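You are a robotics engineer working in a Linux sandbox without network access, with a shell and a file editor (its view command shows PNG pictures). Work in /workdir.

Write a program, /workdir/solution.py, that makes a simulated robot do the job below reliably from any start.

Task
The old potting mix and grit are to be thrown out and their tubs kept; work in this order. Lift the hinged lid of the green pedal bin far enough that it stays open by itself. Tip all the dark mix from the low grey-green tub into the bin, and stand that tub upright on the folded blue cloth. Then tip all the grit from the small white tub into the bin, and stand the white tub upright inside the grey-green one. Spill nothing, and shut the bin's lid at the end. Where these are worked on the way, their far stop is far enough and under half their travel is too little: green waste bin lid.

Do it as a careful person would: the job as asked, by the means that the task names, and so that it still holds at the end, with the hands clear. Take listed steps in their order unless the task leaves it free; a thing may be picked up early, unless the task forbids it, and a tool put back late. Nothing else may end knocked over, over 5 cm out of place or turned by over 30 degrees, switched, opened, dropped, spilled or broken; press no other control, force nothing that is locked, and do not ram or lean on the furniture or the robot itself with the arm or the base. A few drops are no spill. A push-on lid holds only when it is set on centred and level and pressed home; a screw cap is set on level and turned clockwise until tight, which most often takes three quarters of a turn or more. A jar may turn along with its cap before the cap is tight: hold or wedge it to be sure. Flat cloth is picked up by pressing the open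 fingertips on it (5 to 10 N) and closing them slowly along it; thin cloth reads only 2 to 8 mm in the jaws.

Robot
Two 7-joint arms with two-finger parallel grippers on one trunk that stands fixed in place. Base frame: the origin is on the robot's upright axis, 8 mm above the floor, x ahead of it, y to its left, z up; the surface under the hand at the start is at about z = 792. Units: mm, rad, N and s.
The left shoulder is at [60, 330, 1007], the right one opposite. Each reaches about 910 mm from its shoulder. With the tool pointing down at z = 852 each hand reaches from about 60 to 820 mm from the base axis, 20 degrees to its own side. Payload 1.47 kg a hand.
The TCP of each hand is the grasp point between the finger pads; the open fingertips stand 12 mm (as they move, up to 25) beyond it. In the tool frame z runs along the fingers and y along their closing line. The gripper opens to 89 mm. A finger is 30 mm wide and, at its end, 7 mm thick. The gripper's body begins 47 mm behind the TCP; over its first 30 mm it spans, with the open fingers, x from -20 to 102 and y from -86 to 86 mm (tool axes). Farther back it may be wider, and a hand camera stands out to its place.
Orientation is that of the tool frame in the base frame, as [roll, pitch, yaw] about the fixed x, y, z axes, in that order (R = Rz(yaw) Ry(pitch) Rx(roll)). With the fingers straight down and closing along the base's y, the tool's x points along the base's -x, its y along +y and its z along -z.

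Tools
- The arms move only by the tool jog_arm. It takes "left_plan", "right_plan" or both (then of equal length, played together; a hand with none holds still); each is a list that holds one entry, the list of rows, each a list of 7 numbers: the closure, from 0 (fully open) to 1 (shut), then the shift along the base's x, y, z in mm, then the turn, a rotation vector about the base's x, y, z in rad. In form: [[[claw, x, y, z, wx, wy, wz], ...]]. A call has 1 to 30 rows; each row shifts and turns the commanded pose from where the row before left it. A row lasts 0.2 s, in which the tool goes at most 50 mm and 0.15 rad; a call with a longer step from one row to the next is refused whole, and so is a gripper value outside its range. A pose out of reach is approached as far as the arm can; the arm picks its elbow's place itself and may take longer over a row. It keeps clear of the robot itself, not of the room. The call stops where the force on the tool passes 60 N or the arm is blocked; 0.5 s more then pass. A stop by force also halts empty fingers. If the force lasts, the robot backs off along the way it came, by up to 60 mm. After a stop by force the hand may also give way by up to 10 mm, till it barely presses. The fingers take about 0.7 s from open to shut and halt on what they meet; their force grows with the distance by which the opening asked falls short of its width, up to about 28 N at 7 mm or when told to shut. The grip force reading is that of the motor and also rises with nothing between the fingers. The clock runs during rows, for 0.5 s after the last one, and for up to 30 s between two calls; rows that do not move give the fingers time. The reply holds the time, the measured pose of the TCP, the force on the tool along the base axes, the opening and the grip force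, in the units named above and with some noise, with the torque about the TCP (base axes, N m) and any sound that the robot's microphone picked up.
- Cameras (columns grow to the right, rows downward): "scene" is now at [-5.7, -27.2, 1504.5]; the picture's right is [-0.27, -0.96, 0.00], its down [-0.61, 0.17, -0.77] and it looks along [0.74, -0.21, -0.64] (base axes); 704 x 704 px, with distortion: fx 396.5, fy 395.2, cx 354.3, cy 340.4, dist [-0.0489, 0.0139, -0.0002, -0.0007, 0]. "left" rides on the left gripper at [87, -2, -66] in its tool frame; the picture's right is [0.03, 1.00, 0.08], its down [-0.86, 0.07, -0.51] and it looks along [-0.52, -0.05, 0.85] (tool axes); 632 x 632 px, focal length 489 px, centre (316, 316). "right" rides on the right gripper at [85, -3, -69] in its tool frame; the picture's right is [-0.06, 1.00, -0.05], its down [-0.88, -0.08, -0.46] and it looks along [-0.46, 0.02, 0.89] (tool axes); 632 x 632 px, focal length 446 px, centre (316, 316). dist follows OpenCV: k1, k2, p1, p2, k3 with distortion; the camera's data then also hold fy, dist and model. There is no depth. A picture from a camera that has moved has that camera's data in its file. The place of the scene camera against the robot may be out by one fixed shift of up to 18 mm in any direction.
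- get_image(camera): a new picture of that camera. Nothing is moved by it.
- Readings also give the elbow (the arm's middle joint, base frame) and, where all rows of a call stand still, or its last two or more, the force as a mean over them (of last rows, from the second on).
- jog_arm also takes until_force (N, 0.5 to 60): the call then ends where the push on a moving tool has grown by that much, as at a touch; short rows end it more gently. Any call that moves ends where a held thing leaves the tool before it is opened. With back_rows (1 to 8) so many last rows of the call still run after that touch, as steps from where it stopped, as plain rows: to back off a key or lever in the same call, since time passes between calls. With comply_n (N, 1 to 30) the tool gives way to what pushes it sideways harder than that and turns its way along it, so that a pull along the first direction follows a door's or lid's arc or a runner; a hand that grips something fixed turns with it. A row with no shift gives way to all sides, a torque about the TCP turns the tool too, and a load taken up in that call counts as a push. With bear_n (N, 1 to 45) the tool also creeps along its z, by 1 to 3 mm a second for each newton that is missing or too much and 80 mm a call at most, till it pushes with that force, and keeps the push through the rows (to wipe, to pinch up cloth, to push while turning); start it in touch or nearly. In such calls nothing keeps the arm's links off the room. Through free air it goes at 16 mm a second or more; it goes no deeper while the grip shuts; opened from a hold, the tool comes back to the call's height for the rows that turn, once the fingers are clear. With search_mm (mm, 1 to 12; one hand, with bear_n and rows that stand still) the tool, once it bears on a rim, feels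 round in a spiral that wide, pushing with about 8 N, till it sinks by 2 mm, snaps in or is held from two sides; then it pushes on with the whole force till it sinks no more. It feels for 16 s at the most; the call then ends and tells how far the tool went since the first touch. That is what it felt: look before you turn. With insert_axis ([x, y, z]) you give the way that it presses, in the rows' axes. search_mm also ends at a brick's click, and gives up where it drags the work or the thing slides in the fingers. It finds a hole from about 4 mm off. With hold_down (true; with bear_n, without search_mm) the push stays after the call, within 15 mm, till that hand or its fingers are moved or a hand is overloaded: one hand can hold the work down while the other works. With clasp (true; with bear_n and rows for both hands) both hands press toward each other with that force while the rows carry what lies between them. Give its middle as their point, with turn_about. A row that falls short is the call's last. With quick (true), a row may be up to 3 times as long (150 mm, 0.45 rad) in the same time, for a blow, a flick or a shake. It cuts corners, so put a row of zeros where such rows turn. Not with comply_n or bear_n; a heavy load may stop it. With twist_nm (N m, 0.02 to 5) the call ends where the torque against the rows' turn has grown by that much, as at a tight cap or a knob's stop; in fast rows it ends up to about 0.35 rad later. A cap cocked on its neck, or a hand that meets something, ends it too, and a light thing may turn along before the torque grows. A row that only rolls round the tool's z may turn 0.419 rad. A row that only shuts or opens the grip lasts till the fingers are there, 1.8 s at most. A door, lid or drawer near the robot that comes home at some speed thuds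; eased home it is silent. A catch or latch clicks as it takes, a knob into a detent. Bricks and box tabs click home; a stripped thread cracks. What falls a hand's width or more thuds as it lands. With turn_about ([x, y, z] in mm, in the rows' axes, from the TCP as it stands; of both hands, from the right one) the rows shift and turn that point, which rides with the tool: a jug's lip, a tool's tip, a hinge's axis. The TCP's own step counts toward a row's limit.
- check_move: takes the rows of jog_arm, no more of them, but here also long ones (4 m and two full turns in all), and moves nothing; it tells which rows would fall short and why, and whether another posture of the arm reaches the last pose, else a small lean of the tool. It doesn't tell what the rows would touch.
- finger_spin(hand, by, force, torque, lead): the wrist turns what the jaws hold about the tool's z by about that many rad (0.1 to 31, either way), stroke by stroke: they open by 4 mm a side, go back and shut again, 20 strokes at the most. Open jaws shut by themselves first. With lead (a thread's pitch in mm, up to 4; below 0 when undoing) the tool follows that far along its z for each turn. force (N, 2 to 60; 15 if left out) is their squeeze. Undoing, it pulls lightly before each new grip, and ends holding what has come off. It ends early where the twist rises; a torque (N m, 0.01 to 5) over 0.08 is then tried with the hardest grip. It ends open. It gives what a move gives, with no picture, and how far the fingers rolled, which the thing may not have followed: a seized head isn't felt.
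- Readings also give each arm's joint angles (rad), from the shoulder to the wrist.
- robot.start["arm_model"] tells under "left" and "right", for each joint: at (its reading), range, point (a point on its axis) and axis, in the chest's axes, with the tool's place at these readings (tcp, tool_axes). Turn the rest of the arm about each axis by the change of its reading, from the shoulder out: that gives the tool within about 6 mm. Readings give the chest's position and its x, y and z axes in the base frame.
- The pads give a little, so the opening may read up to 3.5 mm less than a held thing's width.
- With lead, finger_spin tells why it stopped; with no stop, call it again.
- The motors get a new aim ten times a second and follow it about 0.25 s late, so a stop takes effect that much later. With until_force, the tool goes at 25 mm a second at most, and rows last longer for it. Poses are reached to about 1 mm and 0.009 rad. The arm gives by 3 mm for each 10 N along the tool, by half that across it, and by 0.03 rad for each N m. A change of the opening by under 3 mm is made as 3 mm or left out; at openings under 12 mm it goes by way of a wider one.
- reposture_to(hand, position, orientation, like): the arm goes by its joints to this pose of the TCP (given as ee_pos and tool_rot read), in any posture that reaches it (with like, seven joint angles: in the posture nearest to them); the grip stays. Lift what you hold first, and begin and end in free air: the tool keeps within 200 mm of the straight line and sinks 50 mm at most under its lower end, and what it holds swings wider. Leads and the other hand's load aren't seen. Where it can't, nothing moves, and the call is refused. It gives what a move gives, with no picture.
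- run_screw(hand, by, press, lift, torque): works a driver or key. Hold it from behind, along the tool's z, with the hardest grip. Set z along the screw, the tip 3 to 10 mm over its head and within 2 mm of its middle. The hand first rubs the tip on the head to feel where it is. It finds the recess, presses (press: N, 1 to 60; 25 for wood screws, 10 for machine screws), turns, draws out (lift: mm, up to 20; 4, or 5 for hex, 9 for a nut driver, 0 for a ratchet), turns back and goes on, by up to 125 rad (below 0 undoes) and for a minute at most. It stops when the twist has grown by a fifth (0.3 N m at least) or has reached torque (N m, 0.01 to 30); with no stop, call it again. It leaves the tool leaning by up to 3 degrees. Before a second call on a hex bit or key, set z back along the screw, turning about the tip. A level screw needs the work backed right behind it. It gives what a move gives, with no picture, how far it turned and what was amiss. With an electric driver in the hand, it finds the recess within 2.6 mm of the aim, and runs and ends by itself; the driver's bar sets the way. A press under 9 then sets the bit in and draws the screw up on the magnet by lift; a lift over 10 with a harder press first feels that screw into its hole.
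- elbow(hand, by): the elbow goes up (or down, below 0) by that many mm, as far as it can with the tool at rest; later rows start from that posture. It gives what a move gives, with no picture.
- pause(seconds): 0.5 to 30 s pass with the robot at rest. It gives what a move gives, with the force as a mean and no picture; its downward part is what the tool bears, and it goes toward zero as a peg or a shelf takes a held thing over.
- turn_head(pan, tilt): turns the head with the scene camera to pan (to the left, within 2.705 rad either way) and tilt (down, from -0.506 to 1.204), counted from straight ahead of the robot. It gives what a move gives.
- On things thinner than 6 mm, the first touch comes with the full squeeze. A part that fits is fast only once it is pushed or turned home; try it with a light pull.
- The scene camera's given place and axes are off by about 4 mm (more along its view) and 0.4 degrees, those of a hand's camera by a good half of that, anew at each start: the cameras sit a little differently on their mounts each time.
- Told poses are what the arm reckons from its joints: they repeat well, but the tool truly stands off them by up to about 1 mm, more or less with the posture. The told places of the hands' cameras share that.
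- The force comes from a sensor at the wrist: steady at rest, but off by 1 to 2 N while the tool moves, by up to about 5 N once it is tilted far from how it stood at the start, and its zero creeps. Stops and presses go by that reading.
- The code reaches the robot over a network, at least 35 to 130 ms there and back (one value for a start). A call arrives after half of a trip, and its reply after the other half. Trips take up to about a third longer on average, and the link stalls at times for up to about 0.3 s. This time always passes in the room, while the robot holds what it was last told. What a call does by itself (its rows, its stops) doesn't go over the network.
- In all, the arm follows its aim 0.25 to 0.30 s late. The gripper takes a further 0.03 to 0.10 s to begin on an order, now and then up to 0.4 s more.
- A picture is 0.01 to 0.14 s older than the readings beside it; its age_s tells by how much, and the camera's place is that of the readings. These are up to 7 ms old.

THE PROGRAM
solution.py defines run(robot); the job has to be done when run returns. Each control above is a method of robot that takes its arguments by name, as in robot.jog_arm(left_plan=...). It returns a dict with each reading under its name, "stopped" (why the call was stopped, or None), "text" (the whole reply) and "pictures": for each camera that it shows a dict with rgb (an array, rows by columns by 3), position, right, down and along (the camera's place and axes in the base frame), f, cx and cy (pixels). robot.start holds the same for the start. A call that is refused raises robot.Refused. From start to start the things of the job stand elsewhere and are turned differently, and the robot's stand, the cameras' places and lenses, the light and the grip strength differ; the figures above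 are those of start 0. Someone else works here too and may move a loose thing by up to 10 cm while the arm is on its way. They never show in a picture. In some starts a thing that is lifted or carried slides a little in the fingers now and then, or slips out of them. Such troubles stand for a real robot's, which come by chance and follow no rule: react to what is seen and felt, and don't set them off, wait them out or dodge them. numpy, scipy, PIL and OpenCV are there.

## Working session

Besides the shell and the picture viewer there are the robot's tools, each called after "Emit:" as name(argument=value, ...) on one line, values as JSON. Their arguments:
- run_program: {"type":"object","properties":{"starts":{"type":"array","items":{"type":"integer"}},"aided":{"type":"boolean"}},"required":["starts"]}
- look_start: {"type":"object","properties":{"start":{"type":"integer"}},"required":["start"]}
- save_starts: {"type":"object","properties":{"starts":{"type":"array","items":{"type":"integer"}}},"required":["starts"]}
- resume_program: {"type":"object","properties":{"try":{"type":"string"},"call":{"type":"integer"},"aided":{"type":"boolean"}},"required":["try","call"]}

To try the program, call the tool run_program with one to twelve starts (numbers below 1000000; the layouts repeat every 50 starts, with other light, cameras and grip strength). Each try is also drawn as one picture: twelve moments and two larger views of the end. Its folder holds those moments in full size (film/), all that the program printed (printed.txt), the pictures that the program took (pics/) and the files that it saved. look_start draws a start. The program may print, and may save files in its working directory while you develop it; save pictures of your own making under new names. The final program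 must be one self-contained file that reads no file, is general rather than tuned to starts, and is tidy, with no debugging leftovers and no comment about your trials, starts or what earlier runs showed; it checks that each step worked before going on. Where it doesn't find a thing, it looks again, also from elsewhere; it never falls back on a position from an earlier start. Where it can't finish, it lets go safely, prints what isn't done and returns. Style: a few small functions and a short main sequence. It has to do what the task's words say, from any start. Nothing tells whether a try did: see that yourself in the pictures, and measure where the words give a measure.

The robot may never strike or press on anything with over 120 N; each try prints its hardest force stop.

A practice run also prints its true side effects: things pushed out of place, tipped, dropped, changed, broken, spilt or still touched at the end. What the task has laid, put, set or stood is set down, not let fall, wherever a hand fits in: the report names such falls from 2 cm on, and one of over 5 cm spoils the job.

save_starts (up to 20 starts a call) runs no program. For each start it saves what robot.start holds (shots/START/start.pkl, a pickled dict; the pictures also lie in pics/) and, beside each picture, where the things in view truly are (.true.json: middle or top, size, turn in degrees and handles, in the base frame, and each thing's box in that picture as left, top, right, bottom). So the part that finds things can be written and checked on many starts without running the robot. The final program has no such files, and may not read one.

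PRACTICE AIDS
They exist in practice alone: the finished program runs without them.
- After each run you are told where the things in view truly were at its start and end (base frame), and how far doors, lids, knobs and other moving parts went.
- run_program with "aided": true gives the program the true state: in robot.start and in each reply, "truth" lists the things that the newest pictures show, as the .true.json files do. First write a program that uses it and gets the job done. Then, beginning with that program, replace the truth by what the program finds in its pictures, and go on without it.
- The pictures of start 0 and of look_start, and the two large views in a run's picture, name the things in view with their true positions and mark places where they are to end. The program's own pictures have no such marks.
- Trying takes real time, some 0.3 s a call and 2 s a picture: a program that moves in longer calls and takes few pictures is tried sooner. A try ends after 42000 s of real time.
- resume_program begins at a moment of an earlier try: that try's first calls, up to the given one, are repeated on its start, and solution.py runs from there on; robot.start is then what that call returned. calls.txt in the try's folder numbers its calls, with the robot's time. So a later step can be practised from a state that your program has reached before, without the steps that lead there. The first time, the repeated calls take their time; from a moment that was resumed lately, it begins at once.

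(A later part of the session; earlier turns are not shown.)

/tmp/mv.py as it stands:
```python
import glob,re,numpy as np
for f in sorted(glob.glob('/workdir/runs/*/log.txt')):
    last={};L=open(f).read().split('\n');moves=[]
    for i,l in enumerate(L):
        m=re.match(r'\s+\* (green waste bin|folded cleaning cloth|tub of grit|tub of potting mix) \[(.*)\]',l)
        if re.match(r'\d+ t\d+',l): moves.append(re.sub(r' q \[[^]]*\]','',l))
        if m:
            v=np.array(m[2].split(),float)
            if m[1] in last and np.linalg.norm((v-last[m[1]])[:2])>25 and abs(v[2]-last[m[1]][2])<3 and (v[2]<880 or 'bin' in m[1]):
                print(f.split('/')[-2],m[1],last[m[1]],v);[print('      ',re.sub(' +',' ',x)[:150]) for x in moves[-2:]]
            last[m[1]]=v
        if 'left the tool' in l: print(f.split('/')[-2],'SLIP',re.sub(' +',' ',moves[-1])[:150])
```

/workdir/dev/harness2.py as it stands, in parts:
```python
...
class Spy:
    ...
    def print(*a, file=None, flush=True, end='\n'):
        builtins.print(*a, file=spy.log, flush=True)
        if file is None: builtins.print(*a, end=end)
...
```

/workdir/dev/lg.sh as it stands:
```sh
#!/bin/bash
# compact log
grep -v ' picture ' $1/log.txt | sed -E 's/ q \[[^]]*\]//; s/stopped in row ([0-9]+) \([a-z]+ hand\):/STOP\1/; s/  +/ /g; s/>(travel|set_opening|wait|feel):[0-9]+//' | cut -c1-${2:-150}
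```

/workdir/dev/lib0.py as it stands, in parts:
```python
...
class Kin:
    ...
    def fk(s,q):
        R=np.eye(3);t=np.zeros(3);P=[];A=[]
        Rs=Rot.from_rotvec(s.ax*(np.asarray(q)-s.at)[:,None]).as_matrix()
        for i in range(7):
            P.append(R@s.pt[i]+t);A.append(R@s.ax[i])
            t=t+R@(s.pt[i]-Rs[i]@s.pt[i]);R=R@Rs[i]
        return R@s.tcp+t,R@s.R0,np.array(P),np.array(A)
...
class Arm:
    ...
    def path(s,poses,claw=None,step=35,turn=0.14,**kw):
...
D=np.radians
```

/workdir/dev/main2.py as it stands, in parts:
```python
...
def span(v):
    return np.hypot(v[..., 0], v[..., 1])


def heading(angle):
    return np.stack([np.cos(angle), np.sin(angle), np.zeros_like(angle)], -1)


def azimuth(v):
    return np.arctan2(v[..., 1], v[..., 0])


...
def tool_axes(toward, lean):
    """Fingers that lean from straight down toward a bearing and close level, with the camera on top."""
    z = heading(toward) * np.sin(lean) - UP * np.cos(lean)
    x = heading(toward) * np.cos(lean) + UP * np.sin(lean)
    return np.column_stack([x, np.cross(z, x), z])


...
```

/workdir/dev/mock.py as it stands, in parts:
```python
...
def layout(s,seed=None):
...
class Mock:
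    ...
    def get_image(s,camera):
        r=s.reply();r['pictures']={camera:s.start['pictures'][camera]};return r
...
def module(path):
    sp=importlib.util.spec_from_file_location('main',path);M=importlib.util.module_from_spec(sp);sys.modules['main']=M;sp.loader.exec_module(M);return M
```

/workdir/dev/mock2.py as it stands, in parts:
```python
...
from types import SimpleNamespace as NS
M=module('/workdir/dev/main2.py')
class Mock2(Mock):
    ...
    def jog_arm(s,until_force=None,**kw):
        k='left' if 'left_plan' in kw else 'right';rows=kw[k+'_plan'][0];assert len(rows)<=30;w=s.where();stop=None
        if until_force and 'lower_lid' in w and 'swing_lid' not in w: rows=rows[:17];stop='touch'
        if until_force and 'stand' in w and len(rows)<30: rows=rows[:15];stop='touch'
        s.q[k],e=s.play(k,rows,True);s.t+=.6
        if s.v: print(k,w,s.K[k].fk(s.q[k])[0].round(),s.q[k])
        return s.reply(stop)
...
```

```bash
cd /workdir/dev; grep -v ' picture ' ../runs/015_start80/log.txt | sed -E 's/  +/ /g' | sed -n '22,40p' | cut -c1-330; echo; ./lg.sh ../runs/015_start73 220 | grep -B9 -A3 'Trouble'; python /tmp/mv.py | grep -A2 -E '^01[45]'
```

```text
 # Bin shift (5.51, 0.6, np.float32(0.9314091))
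25 t37 open_bin:677>raise_lid:580>swing_lid:569 L [ 738. 88. 1401.] q [ 0.21 0.28 0.04 1.36 -0.64 -0.14 0.61] F [0.6 0. 0.2] w 0.0 
 * green waste bin lid [90.6]
26 t40 open_bin:677>raise_lid:580>swing_lid:569 L [ 676. 118. 1396.] q [ 1.19 0.04 -0.92 1.75 -0.23 -0.27 0.25] F [ 0.5 -0.2 -0.1] w 0.0 
 * green waste bin lid [94.]
27 t45 open_bin:674>see_bin:464>rest:401 L [ 265. 227. 1334.] q [ 1.18 -1.01 0.1 2.07 2.31 -1.09 -2.33] F [ 0.5 -0.3 -0.4] w 0.0 
28 t46 see_bin:464>rest:404>unwind:391 L [ 266. 226. 1334.] q [ 1.52 -1. 0.08 2.11 2.06 -1.3 -2.13] F [ 0.4 -0.3 -0.4] w 0.0 
29 t48 see_bin:464>rest:405>set_opening:372 L [ 266. 226. 1334.] q [ 1.52 -1. 0.08 2.11 2.06 -1.3 -2.13] F [ 0.3 -0.5 -0.3] w 88.7 
 # Bin find (True, array([2.6 , 1.21, 1.88]), -0.8, 1.1)
32 locate:501>view:479>reaches:348 left hand would fall short: row 10, 11 (row 10: joint 6 at its end (1 is at the shoulder); short by 14.0 mm and 0.052 rad; another posture of the arm reaches the last pose)
Trouble: a pose is out of the left arm's reach
 # Bin find (True, array([2.6, 1.2, 1.8]), -0.8, 1.1)
35 locate:501>view:479>reaches:348 left hand would fall short: row 10, 11 (row 10: joint 6 at its end (1 is at the shoulder); short by 14.0 mm and 0.052 rad; another posture of the arm reaches the last pose)
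Trouble: a pose is out of the left arm's reach
 # Bin find (True, array([2.53, 1.14, 1.91]), -0.8, 1.1)
38 locate:501>view:479>reaches:348 left hand would fall short: row 10, 11 (row 10: joint 6 at its end (1 is at the shoulder); short by 14.0 mm and 0.052 rad; another posture of the arm reaches the last pose)
Trouble: a pose is out of the left arm's reach
 # Bin find (True, array([2.42, 1.29, 1.9 ]), -0.8, 1.2)
41 locate:501>view:479>reaches:348 left hand would fall short: row 10, 11 (row 10: joint 6 at its end (1 is at the shoulder); short by 14.0 mm and 0.052 rad; another posture of the arm reaches the last pose)

50 t69 put_away:694>pick:613 R [ 693. -364. 871.] F [0. 1. 0.6] w 29.6 
 # Tub still_there (np.True_, 0.71)
52 t70 put_away:694>pick:615 R [ 693. -363. 871.] F [0.1 1. 0.6] w 12.4 
53 t72 put_away:694>pick:616 R [ 693. -363. 854.] F [0.2 0.8 0.8] w 12.4 
54 t73 put_away:694>pick:618 R [ 693. -362. 855.] F [0.5 2.3 1.8] w 8.4 
 * tub of potting mix [ 703. -299. 830. 0.]
 * INHAND right tub of potting mix [ -8. -63. 25.] w 8.4 put_away:694>pick:618
56 t74 put_away:694>pick:619 R [ 693. -363. 915.] F [0.1 0.8 0.1] w 0.0 STOP5 the held thing left the tool; the commanded pose is now the 
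 * tub of potting mix [ 703. -304. 830. 0.]
Trouble: the tub is not in the fingers
57 t76 back_off:721 R [ 693. -363. 915.] F [0. 0.7 0.3] w 30.0 
59 t78 back_off:722 R [ 692. -363. 994.] F [-0.1 1. 0.8] w 30.0 
60 t82 back_off:725>see_bin:464>rest:401 R [ 245. -192. 1323.] F [ 0.5 1.9 -0.5] w 30.0 
014_start55 tub of grit [442. 129. 829.   0.] [424.  72. 829.   0.]
       138 t218 put_away:694>pick:611>set_opening:372 R [ 380. 117. 1037.] F [0.2 0.2 0. ] w 29.5 
       140 t220 put_away:694>pick:612 R [409. 152. 910.] F [0. 0.1 0.3] w 29.5 
014_start61 tub of grit [381. 211. 835.   1.] [402. 231. 834.   0.]
       121 t197 put_away:697>stand:666>set_opening:372 L [402. 249. 869.] F [0.3 0. 0.5] w 22.1 
       123 t199 put_away:697>stand:667 L [402. 249. 929.] F [0.7 0.4 0.3] w 22.1 
015_start73 SLIP 56 t74 put_away:694>pick:619 R [ 693. -363. 915.] F [0.1 0.8 0.1] w 0.0 stopped in row 5 (right hand): the held thing left the tool; the commanded pos
015_start82 tub of grit [417. 179. 834.   0.] [436. 253. 834.   0.]
       176 t295 put_away:694>pick:611>set_opening:372 R [ 358. 156. 1042.] F [0.5 0.1 0. ] w 29.5 
       178 t297 put_away:694>pick:612 R [381. 196. 915.] F [0.8 0.2 0. ] w 29.5 
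```

```bash
cd /workdir/dev; grep -v ' picture ' ../runs/014_start61/log.txt | sed -E 's/  +/ /g' | grep -B10 -A8 '^123 ' | cut -c1-250; echo; for f in ../runs/01[1-5]*/log.txt; do grep -E '^[0-9]+ t' $f | grep -B1 -E 'rest:[0-9]+>unwind' | sed -E 's/  +/ /g' | grep -oE '^[0-9]+ |[LR] \[[^]]*\] q \[[^]]*\]' | sed -E 's/ \[[^]]*\] q//' | paste - - - - | sed "s|^|${f:8:11} |"; done > /tmp/unw.txt; wc -l /tmp/unw.txt; python - <<'E'
import re,numpy as np
for l in open('/tmp/unw.txt'):
    q=[np.array(x.split(),float) for x in re.findall(r'\[([^]]*)\]',l)]
    if abs(q[0][4])>1.0 or abs(q[1][2::2]).max()>.4: print(l.strip())
E
```

```text
116 t183 put_away:696>pour:653 L [ 340. 207. 1284.] q [ 0.42 -0.65 -0. 1.8 -0.01 1.62 0. ] F [ 0.2 0.3 -0.1] w 8.3 
 * tub of grit [ 329. 172. 1249. 2.]
118 t186 put_away:697>stand:661 L [402. 249. 977.] q [ 0.5 -0.72 -0.34 2.73 -0.09 0.75 -0.39] F [0. 0.7 0.2] w 8.3 
 * tub of grit [385. 218. 942. 2.]
119 t192 put_away:697>stand:662>feel:368 L [403. 249. 902.] q [ 0.52 -0.58 -0.41 2.87 -0.09 0.47 -0.44] F [0.4 0.6 0.3] w 8.3 
 * tub of grit [385. 218. 867. 2.]
120 t196 put_away:697>stand:662>feel:368 L [402. 249. 869.] q [ 0.57 -0.48 -0.47 2.91 -0.05 0.33 -0.48] F [0.1 0.2 1.1] w 8.3 stopped in row 16 (left hand): the force on the tool changed by as much as was asked; the 
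 * tub of grit [384. 217. 835. 1.]
121 t197 put_away:697>stand:666>set_opening:372 L [402. 249. 869.] q [ 0.57 -0.48 -0.47 2.91 -0.05 0.33 -0.49] F [0.3 0. 0.5] w 22.1 
 * tub of grit [381. 211. 835. 1.]
123 t199 put_away:697>stand:667 L [402. 249. 929.] q [ 0.5 -0.65 -0.38 2.82 -0.08 0.58 -0.42] F [0.7 0.4 0.3] w 22.1 
 * tub of grit [402. 231. 834. 0.]
125 t201 put_away:698>locate:495>view:479 L [ 368. 266. 1047.] q [ 0.28 -0.9 -0.06 2.64 -0.07 1.02 0.05] F [0.6 0.5 0.2] w 88.9 
 # Tub sighting ('white tub', 0.24, array([-0.38, -0.4 , 1.89]))
 # Tub shows_grains (np.False_, 1.0)
127 t204 locate:495>view:474>rest:401 L [ 258. 212. 1324.] q [ 0.52 -1.53 0.01 2.6 0.03 0.73 -0.02] F [ 2.6 -0.6 1.6] w 88.9 
128 t205 view:474>rest:405>set_opening:372 L [ 258. 212. 1323.] q [ 0.52 -1.53 0.01 2.6 0.03 0.73 -0.02] F [ 2.6 -0.8 1.4] w 88.9 
130 t209 put_away:686>locate:495>view:479 R [ 411. -492. 1201.] q [-0.05 -0.57 -0.24 2. -0.19 1.32 0.16] F [ 0.5 -0.2 -0.1] w 88.9 
 # Cloth sighting ('blue cloth', 0.9, array([-4.05, 1.05, 0.89]))

102 /tmp/unw.txt
015_start80 27 	L [ 1.18 -1.01 0.1 2.07 2.31 -1.09 -2.33]	28 	L [ 1.52 -1. 0.08 2.11 2.06 -1.3 -2.13]
```

```bash
cd /workdir/dev; cat mock.py; grep -n "class\|def " lib0.py
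```

```text
"""kinematic stand-in for the robot"""
import sys,json,importlib.util;sys.path.insert(0,'/workdir/dev')
from vis import *
class Refused(Exception): pass
def layout(s,seed=None):
    d,T=start(s)
    b=T['green waste bin']
    L=dict(mouth=np.array([*b['centre'][:2],b['foot_top_z'][1]]),yaw=D(b['yaw']+90))
    for k,n in (('mix','tub of potting mix'),('grit','tub of grit')): L[k]=np.array([*T[n]['centre'][:2],T[n]['foot_top_z'][1]])
    c=T['folded cleaning cloth'];L['cloth']=np.array([*c['centre'][:2],c['top_z']])
    if seed:
        rng=np.random.default_rng(seed*100+s)
        while True:
            M={k:np.copy(v) for k,v in L.items()}
            k=rng.choice(['mix','grit','cloth']);M[k]=M[k]+heading(rng.uniform(0,7))*rng.uniform(50,100)
            M['yaw']=D(rng.uniform(-24,27))
            h=lambda a,b:np.hypot(*(M[a]-M[b])[:2])
            if h('mix','mouth')>215 and h('grit','mouth')>190 and h('cloth','mouth')>235 and h('cloth','mix')>170 and M['grit'][0]>M['mouth'][0]-250 and M['cloth'][0]>M['mouth'][0]-260 and M['mix'][0]<M['mouth'][0]+220: return d,M
    return d,L
class Mock:
    Refused=Refused
    def __init__(s,d,L,verbose=False):
        s.start=d;s.L=L;s.K={k:Kin(d,k) for k in('left','right')};s.q={k:np.array(d[k+'_joint angles']) for k in s.K};s.w={k:89. for k in s.K}
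        s.v=verbose;s.worst={};s.t=0;s.touch=None
    def where(s):
        f=sys._getframe();n=[]
        while f:
            if 'main' in f.f_code.co_filename or 'solution' in f.f_code.co_filename: n.append('%s:%d'%(f.f_code.co_name,f.f_lineno))
            f=f.f_back
        return '>'.join([x for x in n[::-1] if x.split(':')[0] not in ('move','travel','shift','attempt','<lambda>','jog','<genexpr>','feel','run','achieve','unwind','set_opening')][-2:])
    def note(s,k,v,x=''):
        if k not in s.worst or v<s.worst[k][0]: s.worst[k]=(round(float(v),2),s.where()+x)
    def spheres(s,k,q):
        p,R,P,A=s.K[k].fk(q);w=s.w[k]
        loc=[(88,0,-68,22),(0,25,-90,38),(0,-25,-90,38),(0,w*0.3+40,-50,18),(0,-w*0.3-40,-50,18),(-50,0,-110,22),(0,0,-150,45),(0,0,-200,48),(0,0,-247,50)]
        S=[np.r_[p+R@l[:3],l[3]] for l in loc]
        for a,b in ((P[3],P[5]),(P[1],P[3])): S+=[np.r_[a+u*(b-a),55] for u in (0,.25,.5,.75,1)]
        return np.array(S),p,R
    def audit(s,k,q):
        S,p,R=s.spheres(k,q);m=s.L['mouth']
        dr=np.hypot(*(S[:,:2]-m[:2]).T)-125;dz=S[:,2]-m[2]
        c=np.where((dr>0)&(dz>0),np.hypot(dr,dz),np.maximum(dr,dz))-S[:,3];s.note('bin',c.min(),'#%d'%c.argmin())
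        s.note('bench',(S[:,2]-S[:,3]).min()-m[2]+345)
        o='left' if k=='right' else 'right';O,po,_=s.spheres(o,s.q[o]);O=np.vstack([O,np.r_[po,55]])
        s.note('arms',(np.linalg.norm(S[:,None,:3]-O[None,:,:3],axis=2)-S[:,None,3]-O[None,:,3]).min())
        s.note('mast',(np.hypot(S[:,0],S[:,1])-S[:,3]).min()-60)
        K=s.K[k];mar=np.minimum(q-K.lo,K.hi-q)
        s.note('j57',mar[[4,6]].min());s.note('fold',K.hi[3]-q[3]);s.note('stretch',q[3]);s.note('j',mar[[0,1,2,5]].min())
    def reply(s,stopped=None,text=''):
        r=dict(stopped=stopped,text=text,time_s=s.t)
        for k in s.K:
            p,R,_,_=s.K[k].fk(s.q[k]);r[k+'_ee_pos']=p.tolist();r[k+'_tool_rot']=Rot.from_matrix(R).as_euler('xyz').tolist();r[k+'_joint angles']=s.q[k].tolist();r[k+'_width']=s.w[k]
            r[k+'_force']=[0,0,0]
        return r
    def play(s,k,rows,audit):
        q=s.q[k];p,R,_,_=s.K[k].fk(q);worst=0
        for r in rows:
            assert np.linalg.norm(r[1:4])<=50 and np.linalg.norm(r[4:])<=0.15 or not audit
            for _ in range(2):
                p=p+np.array(r[1:4])/2;R=rv(np.array(r[4:])/2)@R
                q2,e=s.K[k].ik(p,R,q,it=12);worst=max(worst,e)
                if audit: s.note('jump',-np.abs(q2-q).max())
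                q=q2
            if audit: s.w[k]=max(6,89*(1-r[0]));s.audit(k,q);s.t+=.2
        return q,worst
    def check_move(s,**kw):
        k='left' if 'left_plan' in kw else 'right';q,e=s.play(k,kw[k+'_plan'][0],False)
        return dict(text='would fall short %.0f %s q=%s'%(e,s.where(),q) if e>3 else 'every row is in reach',stopped=None)
    def jog_arm(s,until_force=None,**kw):
        k='left' if 'left_plan' in kw else 'right';rows=kw[k+'_plan'][0];assert len(rows)<=30
        if until_force: rows=rows[:int(len(rows)*(0.5 if len(rows)<25 else .8))]
        s.q[k],e=s.play(k,rows,True);s.t+=.6
        if s.v: print(k,s.where(),s.K[k].fk(s.q[k])[0].round(),s.q[k])
        return s.reply('the force on the tool changed by as much as was asked' if until_force else None)
    def pause(s,seconds): s.t+=seconds;return s.reply()
    def get_image(s,camera):
        r=s.reply();r['pictures']={camera:s.start['pictures'][camera]};return r
    def reposture_to(s,hand,position,orientation,like):
        like=np.array(like);q,e=s.K[hand].ik(np.array(position),Rot.from_euler('xyz',orientation).as_matrix(),like,like)
        if e>3: raise Refused('no way')
        for u in np.linspace(0,1,12): s.audit(hand,s.q[hand]+u*(q-s.q[hand]))
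        if s.v: print(hand,'reposture',s.q[hand],q)
        if s.t>15: s.note('unwind',-np.abs(q-s.q[hand]).max())
        s.q[hand]=q;s.t+=3;return s.reply()
def module(path):
    sp=importlib.util.spec_from_file_location('main',path);M=importlib.util.module_from_spec(sp);sys.modules['main']=M;sp.loader.exec_module(M);return M
7:def unit(v): v=np.asarray(v,float); return v/np.linalg.norm(v)
8:def rv(v): return Rot.from_rotvec(v).as_matrix()
9:def heading(a): return np.array([np.cos(a),np.sin(a),0])
10:def tool(az,lean,roll=0.0):
14:class Kin:
15:    def __init__(s,start,side):
20:    def fk(s,q):
27:    def ik(s,p,R,q,rest=None,it=60,gain=0.3):
41:class Arm:
42:    def __init__(s,robot,side):
51:    def show(s,tag=''):
54:    def path(s,poses,claw=None,step=35,turn=0.14,**kw):
65:    def go(s,p,R=None,**kw): return s.path([(np.array(p,float),s.R if R is None else R)],**kw)
66:    def grip(s,claw):
68:    def repost(s,p,R,rest=(0,-0.3,0,1.2,0,0.8,0)):
74:def shot(robot,cam,tag=''):
79:def truth(r): return {t['name']:t for t in r['truth']} if isinstance(r['truth'],list) else {t['name']:t for t in r['truth']['things']}
```

```bash
cd /workdir/dev; cat > /tmp/rel.py <<'E'
import glob,re,sys,numpy as np
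np.set_printoptions(precision=1,suppress=True,linewidth=200)
O=[]
for f in sorted(g for p in sys.argv[1:] for g in glob.glob('/workdir/runs/%s*/log.txt'%p)):
    st={};ev=[]
    for l in open(f):
        m=re.match(r'\s+\* (tub of grit|tub of potting mix) \[(.*)\]',l)
        if m: st[m[1]]=np.array(m[2].split(),float)
        m=re.match(r'(\d+) t\d+ (\S+) ([LR]) \[([^]]*)\].* F \[([^]]*)\] w (\S+)',l)
        if m: ev.append([m[1],m[2],m[3],np.array(m[4].split(),float),np.array(m[5].split(),float),float(m[6]),None,l])
        if ev: ev[-1][6]=dict(st)
    for a,b,c in zip(ev,ev[1:],ev[2:]):
        if re.search(r'stand:\d+>set_op',b[1]):
            n='tub of grit' if 'tub of grit' in a[6] and np.linalg.norm(a[6]['tub of grit'][:3]-a[3])<80 else 'tub of potting mix'
            O.append((n[7:10],f.split('/')[-2],b[0],b[2],a[5],a[4],a[6][n][3],round(np.hypot(*(a[3]-a[6][n][:3])[:2])),a[3][2]-a[6][n][2],b[6][n]-a[6][n],c[6][n]-b[6][n]))
for n in('gri','pot'):
    o=[x for x in O if x[0]==n];print(n,len(o),[np.percentile([np.hypot(*x[k][:2]) for x in o],[50,90,99,100]) for k in(9,10)])
    for k in (9,10):
        for x in sorted(o,key=lambda x:-np.linalg.norm(x[k][:3]))[:7]: print('  ',*x[1:])
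        print()
E
python /tmp/rel.py 011 012 013 014 015
```

```text
gri 104 [array([0. , 3.1, 7. , 7.8]), array([ 0. ,  0. , 11.4, 29. ])]
   011_start30 153 L 7.7 [-1.3 -0.1  1.8] 13.0 38 33.0 [  6.   5.  -8. -13.] [0. 0. 0. 0.]
   014_start66 160 L 6.8 [2.7 0.1 0.3] 13.0 39 37.0 [ -5.   4.  -8. -13.] [0. 0. 0. 0.]
   013_start50 148 L 7.1 [-0.7  1.4  1.6] 10.0 38 35.0 [  7.   0.  -6. -10.] [0. 0. 0. 0.]
   015_start72 120 L 6.9 [1.  0.7 0. ] 14.0 38 34.0 [  0.   3.  -8. -14.] [0. 0. 0. 0.]
   013_start62 111 L 4.8 [ 0.  -0.8  1. ] 9.0 41 54.0 [-5.  3. -5. -9.] [0. 0. 0. 0.]
   011_start23 153 L 8.0 [ 0.9 -0.4 -0.7] 9.0 38 33.0 [ 4.  1. -6. -9.] [0. 0. 0. 0.]
   012_start32 116 L 7.7 [ 0.2 -0.3 -0.2] 10.0 37 37.0 [  3.  -1.  -6. -10.] [0. 0. 0. 0.]

   014_start61 121 L 8.3 [0.1 0.2 1.1] 1.0 37 34.0 [-3. -6.  0.  0.] [21. 20. -1. -1.]
   012_start32 150 R 9.2 [-0.1  0.4  1.9] 3.0 35 34.0 [-4. -5.  0. -1.] [ 4. 11.  1.  0.]
   011_start23 153 L 8.0 [ 0.9 -0.4 -0.7] 9.0 38 33.0 [ 4.  1. -6. -9.] [0. 0. 0. 0.]
   011_start23 188 R 9.6 [-0.2 -0.4  3. ] 4.0 36 32.0 [0. 0. 0. 0.] [0. 0. 0. 0.]
   011_start24 115 L 7.5 [-0.9 -0.4  0. ] 7.0 37 39.0 [ 0.  1. -4. -7.] [0. 0. 0. 0.]
   011_start24 178 R 9.6 [0.  0.2 2.9] 4.0 35 36.0 [-2. -1.  0. -3.] [0. 0. 0. 0.]
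   011_start25 149 L 8.0 [ 0.  -0.5  0.5] 2.0 36 38.0 [ 0.  0. -1. -2.] [0. 0. 0. 0.]

pot 80 [array([0., 2., 3., 3.]), array([0., 0., 0., 0.])]
   015_start81 109 R 6.1 [0.1 0.2 2.2] 13.0 64 31.0 [ 0.  2. -5. -9.] [0. 0. 0. 0.]
   013_start75 101 R 5.2 [-0.1 -1.   2.5] 11.0 63 31.0 [ 0.  3. -3. -8.] [0. 0. 0. 0.]
   015_start72 71 R 6.0 [-0.7 -0.6  3. ] 11.0 63 36.0 [ 3.  0. -1. -7.] [0. 0. 0. 0.]
   012_start36 66 R 5.9 [ 0.9 -1.1  0.4] 10.0 65 31.0 [-2.  1. -2. -6.] [0. 0. 0. 0.]
   013_start78 65 R 6.5 [-0.5 -0.7  1.5] 10.0 64 29.0 [ 1.  2. -2. -7.] [0. 0. 0. 0.]
   014_start67 71 R 6.1 [ 0.6 -0.3  2.6] 11.0 62 35.0 [-2.  1. -2. -7.] [0. 0. 0. 0.]
   012_start31 105 R 7.6 [0.6 0.  3.6] 4.0 61 29.0 [ 0.  1.  2. -1.] [0. 0. 0. 0.]

   011_start23 66 R 6.4 [-0.6  0.   3.6] 9.0 64 30.0 [ 0.  1.  0. -5.] [0. 0. 0. 0.]
   011_start23 104 R 6.8 [-0.8 -0.4  3.3] 9.0 64 29.0 [ 0.  1.  0. -6.] [0. 0. 0. 0.]
   011_start24 66 R 8.1 [ 0.  -0.1  2. ] 3.0 64 32.0 [0. 0. 0. 0.] [0. 0. 0. 0.]
   011_start25 67 R 6.5 [-0.5 -0.4  0.9] 1.0 65 44.0 [0. 0. 0. 0.] [0. 0. 0. 0.]
   011_start30 66 R 7.9 [-0.1 -0.3  2.2] 4.0 61 28.0 [0. 0. 0. 0.] [0. 0. 0. 0.]
   011_start30 104 R 7.7 [-0.5 -0.2  2.3] 4.0 61 28.0 [ 1.  0.  1. -2.] [0. 0. 0. 0.]
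   012_start26 86 R 8.1 [ 1.4 -1.   2.5] 4.0 62 31.0 [0. 0. 0. 0.] [0. 0. 0. 0.]
```

```bash
cd /workdir; sed -n '118,124p' runs/014_start61/calls.txt | cut -c1-200; sed -n '24,29p' runs/015_start80/calls.txt | cut -c1-200; cat > solution.py <<'E'
import numpy as np
def run(robot):
    def show(tag,r):
        t=robot.get_image(camera='scene')['truth'];t=t if isinstance(t,list) else t['things']
        print(tag,r['left_ee_pos'],r['left_width'],r['left_force'],[(x['centre'],x.get('tilt')) for x in t if x['name']=='tub of grit'])
    show('start',robot.start);robot.get_image(camera='left')
    c=1-22/89
    show('open',robot.jog_arm(left_plan=[[[c,0,0,0,0,0,0]]]));robot.get_image(camera='left')
    for i in range(6):
        show('up',robot.jog_arm(left_plan=[[[c,0,0,8,0,0,0]]]))
        if i in(1,3): robot.get_image(camera='left')
E
```

```text
118 185.6 s jog_arm
119 192.2 s jog_arm
120 196.1 s jog_arm
121 197.1 s jog_arm
122 197.2 s check_move
123 198.8 s jog_arm
124 198.8 s check_move
24 30.1 s check_move
25 36.7 s jog_arm
26 39.9 s jog_arm
27 44.8 s jog_arm
28 46.0 s reposture_to
29 47.5 s jog_arm
```

Emit:
resume_program(try="014_start61", call=120, aided=true)

```text
start 61: the program ran to its end; ended at 203 s after 19 calls; force stops 0; side effects: the hand isn't clear of grit tub; picture: runs/016_start61/film.png
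truly, at the start (base frame, mm): green waste bin lid middle [546.0, 40.0, 1159.0], turned to -0.0 degrees (shut 0.0, open 94.0); tub of potting mix middle [660.0, -226.0, 827.0], turned 177.0 degrees; green waste bin middle [547.0, 40.0, 969.0], turned -70.0 degrees; folded cleaning cloth middle [432.0, -457.0, 806.0]; tub of grit middle [369.0, 176.0, 834.0], turned 137.0 degrees; soil tub top [660.0, -226.0, 800.0], turned 177.0 degrees
truly, at the end (base frame, mm): green waste bin lid middle [687.0, 90.0, 1270.0], turned to 94.0 degrees (shut 0.0, open 94.0); tub of potting mix middle [434.0, -455.0, 843.0], turned 156.0 degrees; green waste bin middle [547.0, 40.0, 969.0], turned -70.0 degrees; folded cleaning cloth middle [432.0, -457.0, 805.0]; tub of grit middle [383.0, 223.0, 834.0], turned 84.0 degrees; soil tub top [434.0, -456.0, 816.0], turned 156.0 degrees; dead leaf middle [603.0, 373.0, 801.0], turned -83.0 degrees; green waste bin pedal middle [406.0, -11.0, 835.0], turned to -0.0 degrees (shut 0.0, open 6.0); callused leaf middle [632.0, 465.0, 805.0], turned -46.0 degrees; callused leaf middle [596.0, 500.0, 805.0], turned -46.0 degrees; callused leaf middle [658.0, 480.0, 806.0], turned -46.0 degrees; wide clay saucer middle [631.0, 505.0, 807.0], turned -46.0 degrees; callused leaf middle [604.0, 535.0, 806.0], turned -46.0 degrees; callused leaf middle [669.0, 508.0, 804.0], turned -46.0 degrees; sprouted shrivelled leaf middle [817.0, 289.0, 819.0], turned -89.0 degrees; sprouted pink leaf middle [812.0, 320.0, 820.0], turned -89.0 degrees
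truly, parts that move: green waste bin lid turns from 0 (shut) to 94 (open) degrees: -0 at the start, -0 to 94 on the way, 94 at the end; green waste bin pedal turns from 0 (shut) to 6 (open) degrees: -0 at the start, -0 to -0 on the way, -0 at the end
start [402.1, 248.8, 869.3] 8.3 [0.1, 0.2, 1.1] [([384.0, 217.0, 835.0], 1)]
open [402.2, 248.9, 869.3] 22.1 [0.5, 0.0, 0.4] [([381.0, 211.0, 835.0], 1)]
up [403.0, 249.0, 877.2] 22.1 [0.4, -0.1, 0.2] [([382.0, 216.0, 839.0], 8)]
up [402.2, 248.8, 885.6] 22.1 [0.7, 0.8, 0.1] [([383.0, 223.0, 834.0], 0)]
up [402.1, 249.0, 892.8] 22.1 [0.3, 0.6, 0.3] [([383.0, 223.0, 834.0], 0)]
up [402.7, 248.9, 902.0] 22.1 [0.3, 0.3, 0.7] [([383.0, 223.0, 834.0], 0)]
up [402.3, 249.3, 909.1] 22.1 [0.4, 0.1, 0.3] [([383.0, 223.0, 834.0], 0)]
up [402.7, 249.0, 917.8] 22.1 [0.4, 0.4, 0.4] [([383.0, 223.0, 834.0], 0)]
```

```bash
cd /workdir; python - <<'E'
import glob,cv2,numpy as np
F=sorted(glob.glob('runs/016_start61/pics/*left.png'))[-4:]
cv2.imwrite('/tmp/a.png',np.hstack([cv2.imread(f)[232:,116:516] for f in F]))
E
cat > solution.py <<'E'
import numpy as np
def run(robot):
    def show(tag,r):
        t=r['truth'];t=t if isinstance(t,list) else t['things']
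        print(tag,r['left_ee_pos'],r['left_width'],r['left_force'],[(x['centre'],x.get('tilt')) for x in t if x['name']=='tub of grit'])
    c=1-22/89
    show('open',robot.jog_arm(left_plan=[[[c,0,0,0,0,0,0]]]))
    show('up',robot.jog_arm(left_plan=[[[c,0,0,2,0,0,0]]*30]))
E
```

```text
(no output)
```

View /tmp/a.png

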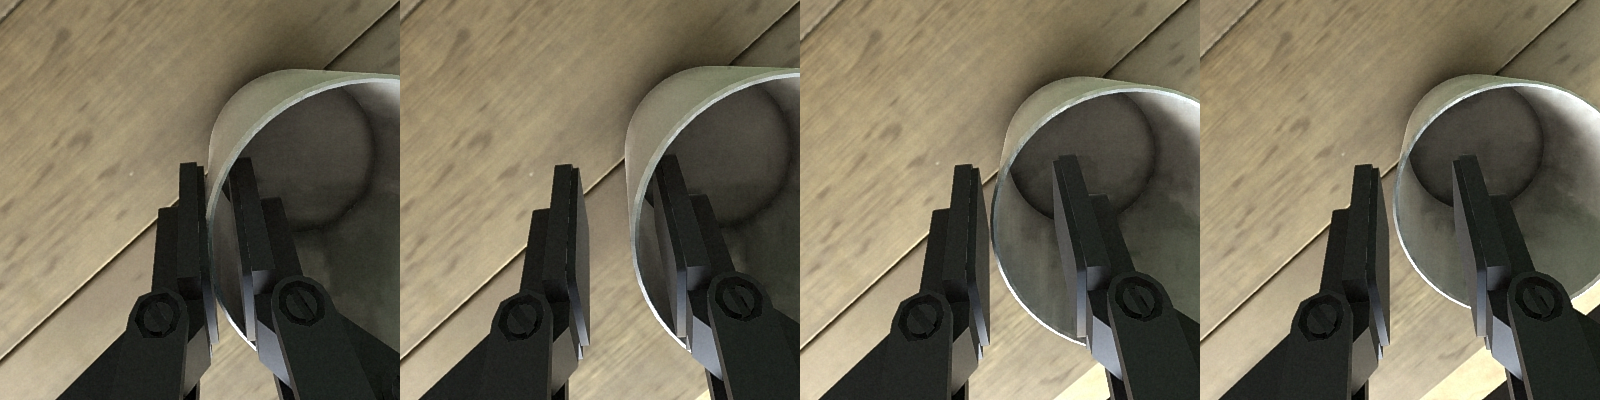

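Emit:
resume_program(try="014_start61", call=120, aided=true)

```text
start 61: the program ran to its end; ended at 204 s after 2 calls; force stops 0; side effects: none; picture: runs/017_start61/film.png
truly, at the start (base frame, mm): green waste bin lid middle [546.0, 40.0, 1159.0], turned to -0.0 degrees (shut 0.0, open 94.0); tub of potting mix middle [660.0, -226.0, 827.0], turned 177.0 degrees; green waste bin middle [547.0, 40.0, 969.0], turned -70.0 degrees; folded cleaning cloth middle [432.0, -457.0, 806.0]; tub of grit middle [369.0, 176.0, 834.0], turned 137.0 degrees; soil tub top [660.0, -226.0, 800.0], turned 177.0 degrees
truly, at the end (base frame, mm): green waste bin lid middle [687.0, 90.0, 1270.0], turned to 94.0 degrees (shut 0.0, open 94.0); tub of potting mix middle [434.0, -455.0, 843.0], turned 156.0 degrees; green waste bin middle [547.0, 40.0, 969.0], turned -70.0 degrees; folded cleaning cloth middle [432.0, -457.0, 805.0]; tub of grit middle [384.0, 223.0, 834.0], turned 81.0 degrees; soil tub top [434.0, -456.0, 816.0], turned 156.0 degrees; dead leaf middle [603.0, 373.0, 801.0], turned -83.0 degrees; green waste bin pedal middle [406.0, -11.0, 835.0], turned to -0.0 degrees (shut 0.0, open 6.0); callused leaf middle [632.0, 465.0, 805.0], turned -46.0 degrees; callused leaf middle [658.0, 480.0, 806.0], turned -46.0 degrees; wide clay saucer middle [631.0, 505.0, 807.0], turned -46.0 degrees; callused leaf middle [604.0, 535.0, 806.0], turned -46.0 degrees; callused leaf middle [669.0, 508.0, 804.0], turned -46.0 degrees; sprouted shrivelled leaf middle [817.0, 289.0, 819.0], turned -89.0 degrees; sprouted pink leaf middle [812.0, 320.0, 820.0], turned -89.0 degrees
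truly, parts that move: green waste bin lid turns from 0 (shut) to 94 (open) degrees: -0 at the start, -0 to 94 on the way, 94 at the end; green waste bin pedal turns from 0 (shut) to 6 (open) degrees: -0 at the start, -0 to -0 on the way, -0 at the end
open [402.1, 248.9, 869.2] 22.1 [0.2, -0.2, 0.4] [([381.0, 211.0, 835.0], 1)]
up [402.7, 248.7, 929.4] 22.1 [0.4, 0.7, 0.4] [([384.0, 223.0, 834.0], 0)]
```

```bash
cd /workdir/dev; sed -n '14,40p' lib0.py; cat > /tmp/flip.py <<'E'
import sys;sys.path.insert(0,'/workdir/dev')
from mock import *
M=module('/workdir/dev/main2.py');d,L=layout(30);K=Kin(d,'left');np.set_printoptions(precision=2,suppress=True,linewidth=200)
print(K.lo,K.hi)
def dev(a,b):
    P=np.array([K.fk(a+u*(b-a))[0] for u in np.linspace(0,1,30)]);t=np.linspace(0,1,60)[:,None];S=P[0]+t*(P[-1]-P[0])
    return np.linalg.norm(P[:,None]-S,axis=2).min(1).max().round(),(min(P[0,2],P[-1,2])-P[:,2].min()).round(),M.span(P-L['mouth']).min().round()
sh=np.array([60,330,1007.]);az=M.azimuth(L['mouth']-sh)
def ik(p,lean,like): 
    like=np.array(like,float);q,e=K.ik(p,M.tool_axes(az,D(lean)),like,like);assert e<3,e;return q
p0=np.array([265,227,1334.]);good=ik(p0,77,[-az,-.8,0,2.3,0,.7,0]);print(good)
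for q in ([1.18,-1.01,.1,2.07,2.31,-1.09,-2.33],[1.52,-1,.08,2.11,2.06,-1.3,-2.13],ik(p0,77,[.6,-1.4,0,2.5,2.8,-.7,-2.8]),ik(p0,77,[-.3,-1,0,2.1,-2.3,-1.1,2.3])):
    q=np.array(q);print(q,'direct',dev(q,good))
    for r,z,lean in((230,1334,100),(280,1400,110),(280,1450,120),(230,1500,130),(300,1300,90),(350,1334,100),(330,1400,105),(280,1257,20),(280,1200,20),(300,1250,77),(250,1250,77),(280,1200,77)):
        try: m=ik(sh*M.FLAT+r*M.heading(az)+z*M.UP,lean,[-az,-.8,0,2.3,0,0,0])
        except AssertionError as e: continue
        print('   ',r,z,lean,m,dev(q,m),dev(m,good))
E
python /tmp/flip.py
```

```text
class Kin:
    def __init__(s,start,side):
        m=start['arm_model'][side]; C=np.array(start['chest axes']).T; c=np.array(start['chest position'])
        s.at=np.array(m['at']); s.lo,s.hi=np.array(m['range']).T
        s.pt=np.array(m['point'])@C.T+c; s.ax=np.array([unit(a) for a in m['axis']])@C.T
        s.tcp=C@m['tcp']+c; s.R0=Rot.from_matrix(C@np.array(m['tool_axes']).T).as_matrix()
    def fk(s,q):
        R=np.eye(3);t=np.zeros(3);P=[];A=[]
        Rs=Rot.from_rotvec(s.ax*(np.asarray(q)-s.at)[:,None]).as_matrix()
        for i in range(7):
            P.append(R@s.pt[i]+t);A.append(R@s.ax[i])
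            t=t+R@(s.pt[i]-Rs[i]@s.pt[i]);R=R@Rs[i]
        return R@s.tcp+t,R@s.R0,np.array(P),np.array(A)
    def ik(s,p,R,q,rest=None,it=60,gain=0.3):
        q=np.array(q,float)
        for k in range(it):
            pp,RR,P,A=s.fk(q)
            e=np.r_[(p-pp)/300,Rot.from_matrix(R@RR.T).as_rotvec()]
            J=np.vstack([np.cross(A,pp-P).T/300,A.T])
            Ji=J.T@np.linalg.inv(J@J.T+1e-3*np.eye(6))
            d=Ji@e
            if rest is not None and k<it-8: d+=gain*(np.eye(7)-Ji@J)@(rest-q)
            n=np.abs(d).max()
            q=np.clip(q+d*min(1,0.3/max(n,1e-9)),s.lo,s.hi)
            if n<1e-4: break
        pp,RR,_,_=s.fk(q)
        return q,np.linalg.norm(p-pp)+300*Rot.from_matrix(R@RR.T).magnitude()
[-3.05 -2.02 -3.05 -0.05 -3.05 -1.66 -3.05] [3.05 2.06 3.05 3.16 3.05 3.11 3.05]
[ 0.46 -1.5   0.    2.56  0.    0.74  0.  ]
[ 1.18 -1.01  0.1   2.07  2.31 -1.09 -2.33] direct (np.float64(211.0), np.float64(0.0), np.float64(414.0))
    230 1334 100 [ 0.46 -1.67  0.    2.9   0.    0.16  0.  ] (np.float64(176.0), np.float64(0.0), np.float64(420.0)) (np.float64(5.0), np.float64(0.0), np.float64(424.0))
    280 1400 110 [ 0.46 -1.26  0.    2.77  0.   -0.29  0.  ] (np.float64(138.0), np.float64(0.0), np.float64(379.0)) (np.float64(7.0), np.float64(0.0), np.float64(378.0))
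    280 1450 120 [ 0.46 -1.11  0.    2.68  0.   -0.53  0.  ] (np.float64(129.0), np.float64(0.0), np.float64(379.0)) (np.float64(13.0), np.float64(0.0), np.float64(375.0))
    230 1500 130 [ 0.46 -1.14  0.    2.63  0.   -0.61  0.  ] (np.float64(130.0), np.float64(0.0), np.float64(418.0)) (np.float64(26.0), np.float64(0.0), np.float64(403.0))
    300 1300 90 [ 0.46 -1.39  0.    2.86  0.    0.11  0.  ] (np.float64(156.0), np.float64(0.0), np.float64(359.0)) (np.float64(7.0), np.float64(0.0), np.float64(359.0))
    350 1334 100 [ 0.46 -1.06  0.    2.8   0.   -0.34  0.  ] (np.float64(151.0), np.float64(0.0), np.float64(309.0)) (np.float64(12.0), np.float64(0.0), np.float64(309.0))
    330 1400 105 [ 0.46 -1.07  0.    2.67  0.   -0.28  0.  ] (np.float64(142.0), np.float64(0.0), np.float64(329.0)) (np.float64(3.0), np.float64(0.0), np.float64(329.0))
    280 1257 20 [ 0.46 -0.75  0.    1.92  0.    1.62  0.  ] (np.float64(279.0), np.float64(0.0), np.float64(353.0)) (np.float64(10.0), np.float64(0.0), np.float64(379.0))
    280 1200 20 [ 0.46 -0.85  0.    2.15  0.    1.49  0.  ] (np.float64(244.0), np.float64(0.0), np.float64(349.0)) (np.float64(15.0), np.float64(0.0), np.float64(378.0))
    300 1250 77 [ 0.46 -1.43  0.    2.84  0.    0.39  0.  ] (np.float64(153.0), np.float64(0.0), np.float64(359.0)) (np.float64(5.0), np.float64(0.0), np.float64(359.0))
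    250 1250 77 [ 0.46 -1.66  0.    2.85  0.    0.61  0.  ] (np.float64(169.0), np.float64(0.0), np.float64(409.0)) (np.float64(1.0), np.float64(0.0), np.float64(409.0))
    280 1200 77 [ 0.46 -1.65  0.    3.02  0.    0.44  0.  ] (np.float64(139.0), np.float64(0.0), np.float64(379.0)) (np.float64(3.0), np.float64(0.0), np.float64(379.0))
[ 1.52 -1.    0.08  2.11  2.06 -1.3  -2.13] direct (np.float64(217.0), np.float64(0.0), np.float64(411.0))
    230 1334 100 [ 0.46 -1.67  0.    2.9   0.    0.16  0.  ] (np.float64(178.0), np.float64(0.0), np.float64(418.0)) (np.float64(5.0), np.float64(0.0), np.float64(424.0))
    280 1400 110 [ 0.46 -1.26  0.    2.77  0.   -0.29  0.  ] (np.float64(133.0), np.float64(0.0), np.float64(379.0)) (np.float64(7.0), np.float64(0.0), np.float64(378.0))
    280 1450 120 [ 0.46 -1.11  0.    2.68  0.   -0.53  0.  ] (np.float64(113.0), np.float64(0.0), np.float64(379.0)) (np.float64(13.0), np.float64(0.0), np.float64(375.0))
    230 1500 130 [ 0.46 -1.14  0.    2.63  0.   -0.61  0.  ] (np.float64(107.0), np.float64(0.0), np.float64(418.0)) (np.float64(26.0), np.float64(0.0), np.float64(403.0))
    300 1300 90 [ 0.46 -1.39  0.    2.86  0.    0.11  0.  ] (np.float64(155.0), np.float64(0.0), np.float64(359.0)) (np.float64(7.0), np.float64(0.0), np.float64(359.0))
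    350 1334 100 [ 0.46 -1.06  0.    2.8   0.   -0.34  0.  ] (np.float64(147.0), np.float64(0.0), np.float64(309.0)) (np.float64(12.0), np.float64(0.0), np.float64(309.0))
    330 1400 105 [ 0.46 -1.07  0.    2.67  0.   -0.28  0.  ] (np.float64(140.0), np.float64(0.0), np.float64(329.0)) (np.float64(3.0), np.float64(0.0), np.float64(329.0))
    280 1257 20 [ 0.46 -0.75  0.    1.92  0.    1.62  0.  ] (np.float64(289.0), np.float64(0.0), np.float64(352.0)) (np.float64(10.0), np.float64(0.0), np.float64(379.0))
    280 1200 20 [ 0.46 -0.85  0.    2.15  0.    1.49  0.  ] (np.float64(255.0), np.float64(0.0), np.float64(349.0)) (np.float64(15.0), np.float64(0.0), np.float64(378.0))
    300 1250 77 [ 0.46 -1.43  0.    2.84  0.    0.39  0.  ] (np.float64(154.0), np.float64(0.0), np.float64(359.0)) (np.float64(5.0), np.float64(0.0), np.float64(359.0))
    250 1250 77 [ 0.46 -1.66  0.    2.85  0.    0.61  0.  ] (np.float64(170.0), np.float64(0.0), np.float64(409.0)) (np.float64(1.0), np.float64(0.0), np.float64(409.0))
    280 1200 77 [ 0.46 -1.65  0.    3.02  0.    0.44  0.  ] (np.float64(139.0), np.float64(0.0), np.float64(379.0)) (np.float64(3.0), np.float64(0.0), np.float64(379.0))
[ 0.69 -1.04  0.05  2.    2.84 -0.88 -2.84] direct (np.float64(212.0), np.float64(0.0), np.float64(423.0))
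    230 1334 100 [ 0.46 -1.67  0.    2.9   0.    0.16  0.  ] (np.float64(186.0), np.float64(0.0), np.float64(427.0)) (np.float64(5.0), np.float64(0.0), np.float64(424.0))
    280 1400 110 [ 0.46 -1.26  0.    2.77  0.   -0.29  0.  ] (np.float64(179.0), np.float64(0.0), np.float64(379.0)) (np.float64(7.0), np.float64(0.0), np.float64(378.0))
    280 1450 120 [ 0.46 -1.11  0.    2.68  0.   -0.53  0.  ] (np.float64(187.0), np.float64(0.0), np.float64(379.0)) (np.float64(13.0), np.float64(0.0), np.float64(375.0))
    230 1500 130 [ 0.46 -1.14  0.    2.63  0.   -0.61  0.  ] (np.float64(191.0), np.float64(0.0), np.float64(426.0)) (np.float64(26.0), np.float64(0.0), np.float64(403.0))
    300 1300 90 [ 0.46 -1.39  0.    2.86  0.    0.11  0.  ] (np.float64(169.0), np.float64(0.0), np.float64(359.0)) (np.float64(7.0), np.float64(0.0), np.float64(359.0))
    350 1334 100 [ 0.46 -1.06  0.    2.8   0.   -0.34  0.  ] (np.float64(182.0), np.float64(1.0), np.float64(309.0)) (np.float64(12.0), np.float64(0.0), np.float64(309.0))
    330 1400 105 [ 0.46 -1.07  0.    2.67  0.   -0.28  0.  ] (np.float64(180.0), np.float64(0.0), np.float64(329.0)) (np.float64(3.0), np.float64(0.0), np.float64(329.0))
    280 1257 20 [ 0.46 -0.75  0.    1.92  0.    1.62  0.  ] (np.float64(268.0), np.float64(0.0), np.float64(353.0)) (np.float64(10.0), np.float64(0.0), np.float64(379.0))
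    280 1200 20 [ 0.46 -0.85  0.    2.15  0.    1.49  0.  ] (np.float64(231.0), np.float64(0.0), np.float64(347.0)) (np.float64(15.0), np.float64(0.0), np.float64(378.0))
    300 1250 77 [ 0.46 -1.43  0.    2.84  0.    0.39  0.  ] (np.float64(160.0), np.float64(0.0), np.float64(359.0)) (np.float64(5.0), np.float64(0.0), np.float64(359.0))
    250 1250 77 [ 0.46 -1.66  0.    2.85  0.    0.61  0.  ] (np.float64(171.0), np.float64(0.0), np.float64(409.0)) (np.float64(1.0), np.float64(0.0), np.float64(409.0))
    280 1200 77 [ 0.46 -1.65  0.    3.02  0.    0.44  0.  ] (np.float64(150.0), np.float64(0.0), np.float64(379.0)) (np.float64(3.0), np.float64(0.0), np.float64(379.0))
[-0.29 -1.01 -0.1   2.07 -2.27 -1.11  2.31] direct (np.float64(212.0), np.float64(0.0), np.float64(416.0))
    230 1334 100 [ 0.46 -1.67  0.    2.9   0.    0.16  0.  ] (np.float64(176.0), np.float64(0.0), np.float64(422.0)) (np.float64(5.0), np.float64(0.0), np.float64(424.0))
    280 1400 110 [ 0.46 -1.26  0.    2.77  0.   -0.29  0.  ] (np.float64(137.0), np.float64(0.0), np.float64(379.0)) (np.float64(7.0), np.float64(0.0), np.float64(378.0))
    280 1450 120 [ 0.46 -1.11  0.    2.68  0.   -0.53  0.  ] (np.float64(126.0), np.float64(0.0), np.float64(379.0)) (np.float64(13.0), np.float64(0.0), np.float64(375.0))
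    230 1500 130 [ 0.46 -1.14  0.    2.63  0.   -0.61  0.  ] (np.float64(126.0), np.float64(0.0), np.float64(420.0)) (np.float64(26.0), np.float64(0.0), np.float64(403.0))
    300 1300 90 [ 0.46 -1.39  0.    2.86  0.    0.11  0.  ] (np.float64(153.0), np.float64(0.0), np.float64(359.0)) (np.float64(7.0), np.float64(0.0), np.float64(359.0))
    350 1334 100 [ 0.46 -1.06  0.    2.8   0.   -0.34  0.  ] (np.float64(149.0), np.float64(0.0), np.float64(309.0)) (np.float64(12.0), np.float64(0.0), np.float64(309.0))
    330 1400 105 [ 0.46 -1.07  0.    2.67  0.   -0.28  0.  ] (np.float64(142.0), np.float64(0.0), np.float64(329.0)) (np.float64(3.0), np.float64(0.0), np.float64(329.0))
    280 1257 20 [ 0.46 -0.75  0.    1.92  0.    1.62  0.  ] (np.float64(278.0), np.float64(0.0), np.float64(353.0)) (np.float64(10.0), np.float64(0.0), np.float64(379.0))
    280 1200 20 [ 0.46 -0.85  0.    2.15  0.    1.49  0.  ] (np.float64(243.0), np.float64(0.0), np.float64(349.0)) (np.float64(15.0), np.float64(0.0), np.float64(378.0))
    300 1250 77 [ 0.46 -1.43  0.    2.84  0.    0.39  0.  ] (np.float64(150.0), np.float64(0.0), np.float64(359.0)) (np.float64(5.0), np.float64(0.0), np.float64(359.0))
    250 1250 77 [ 0.46 -1.66  0.    2.85  0.    0.61  0.  ] (np.float64(167.0), np.float64(0.0), np.float64(409.0)) (np.float64(1.0), np.float64(0.0), np.float64(409.0))
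    280 1200 77 [ 0.46 -1.65  0.    3.02  0.    0.44  0.  ] (np.float64(137.0), np.float64(0.0), np.float64(379.0)) (np.float64(3.0), np.float64(0.0), np.float64(379.0))
```

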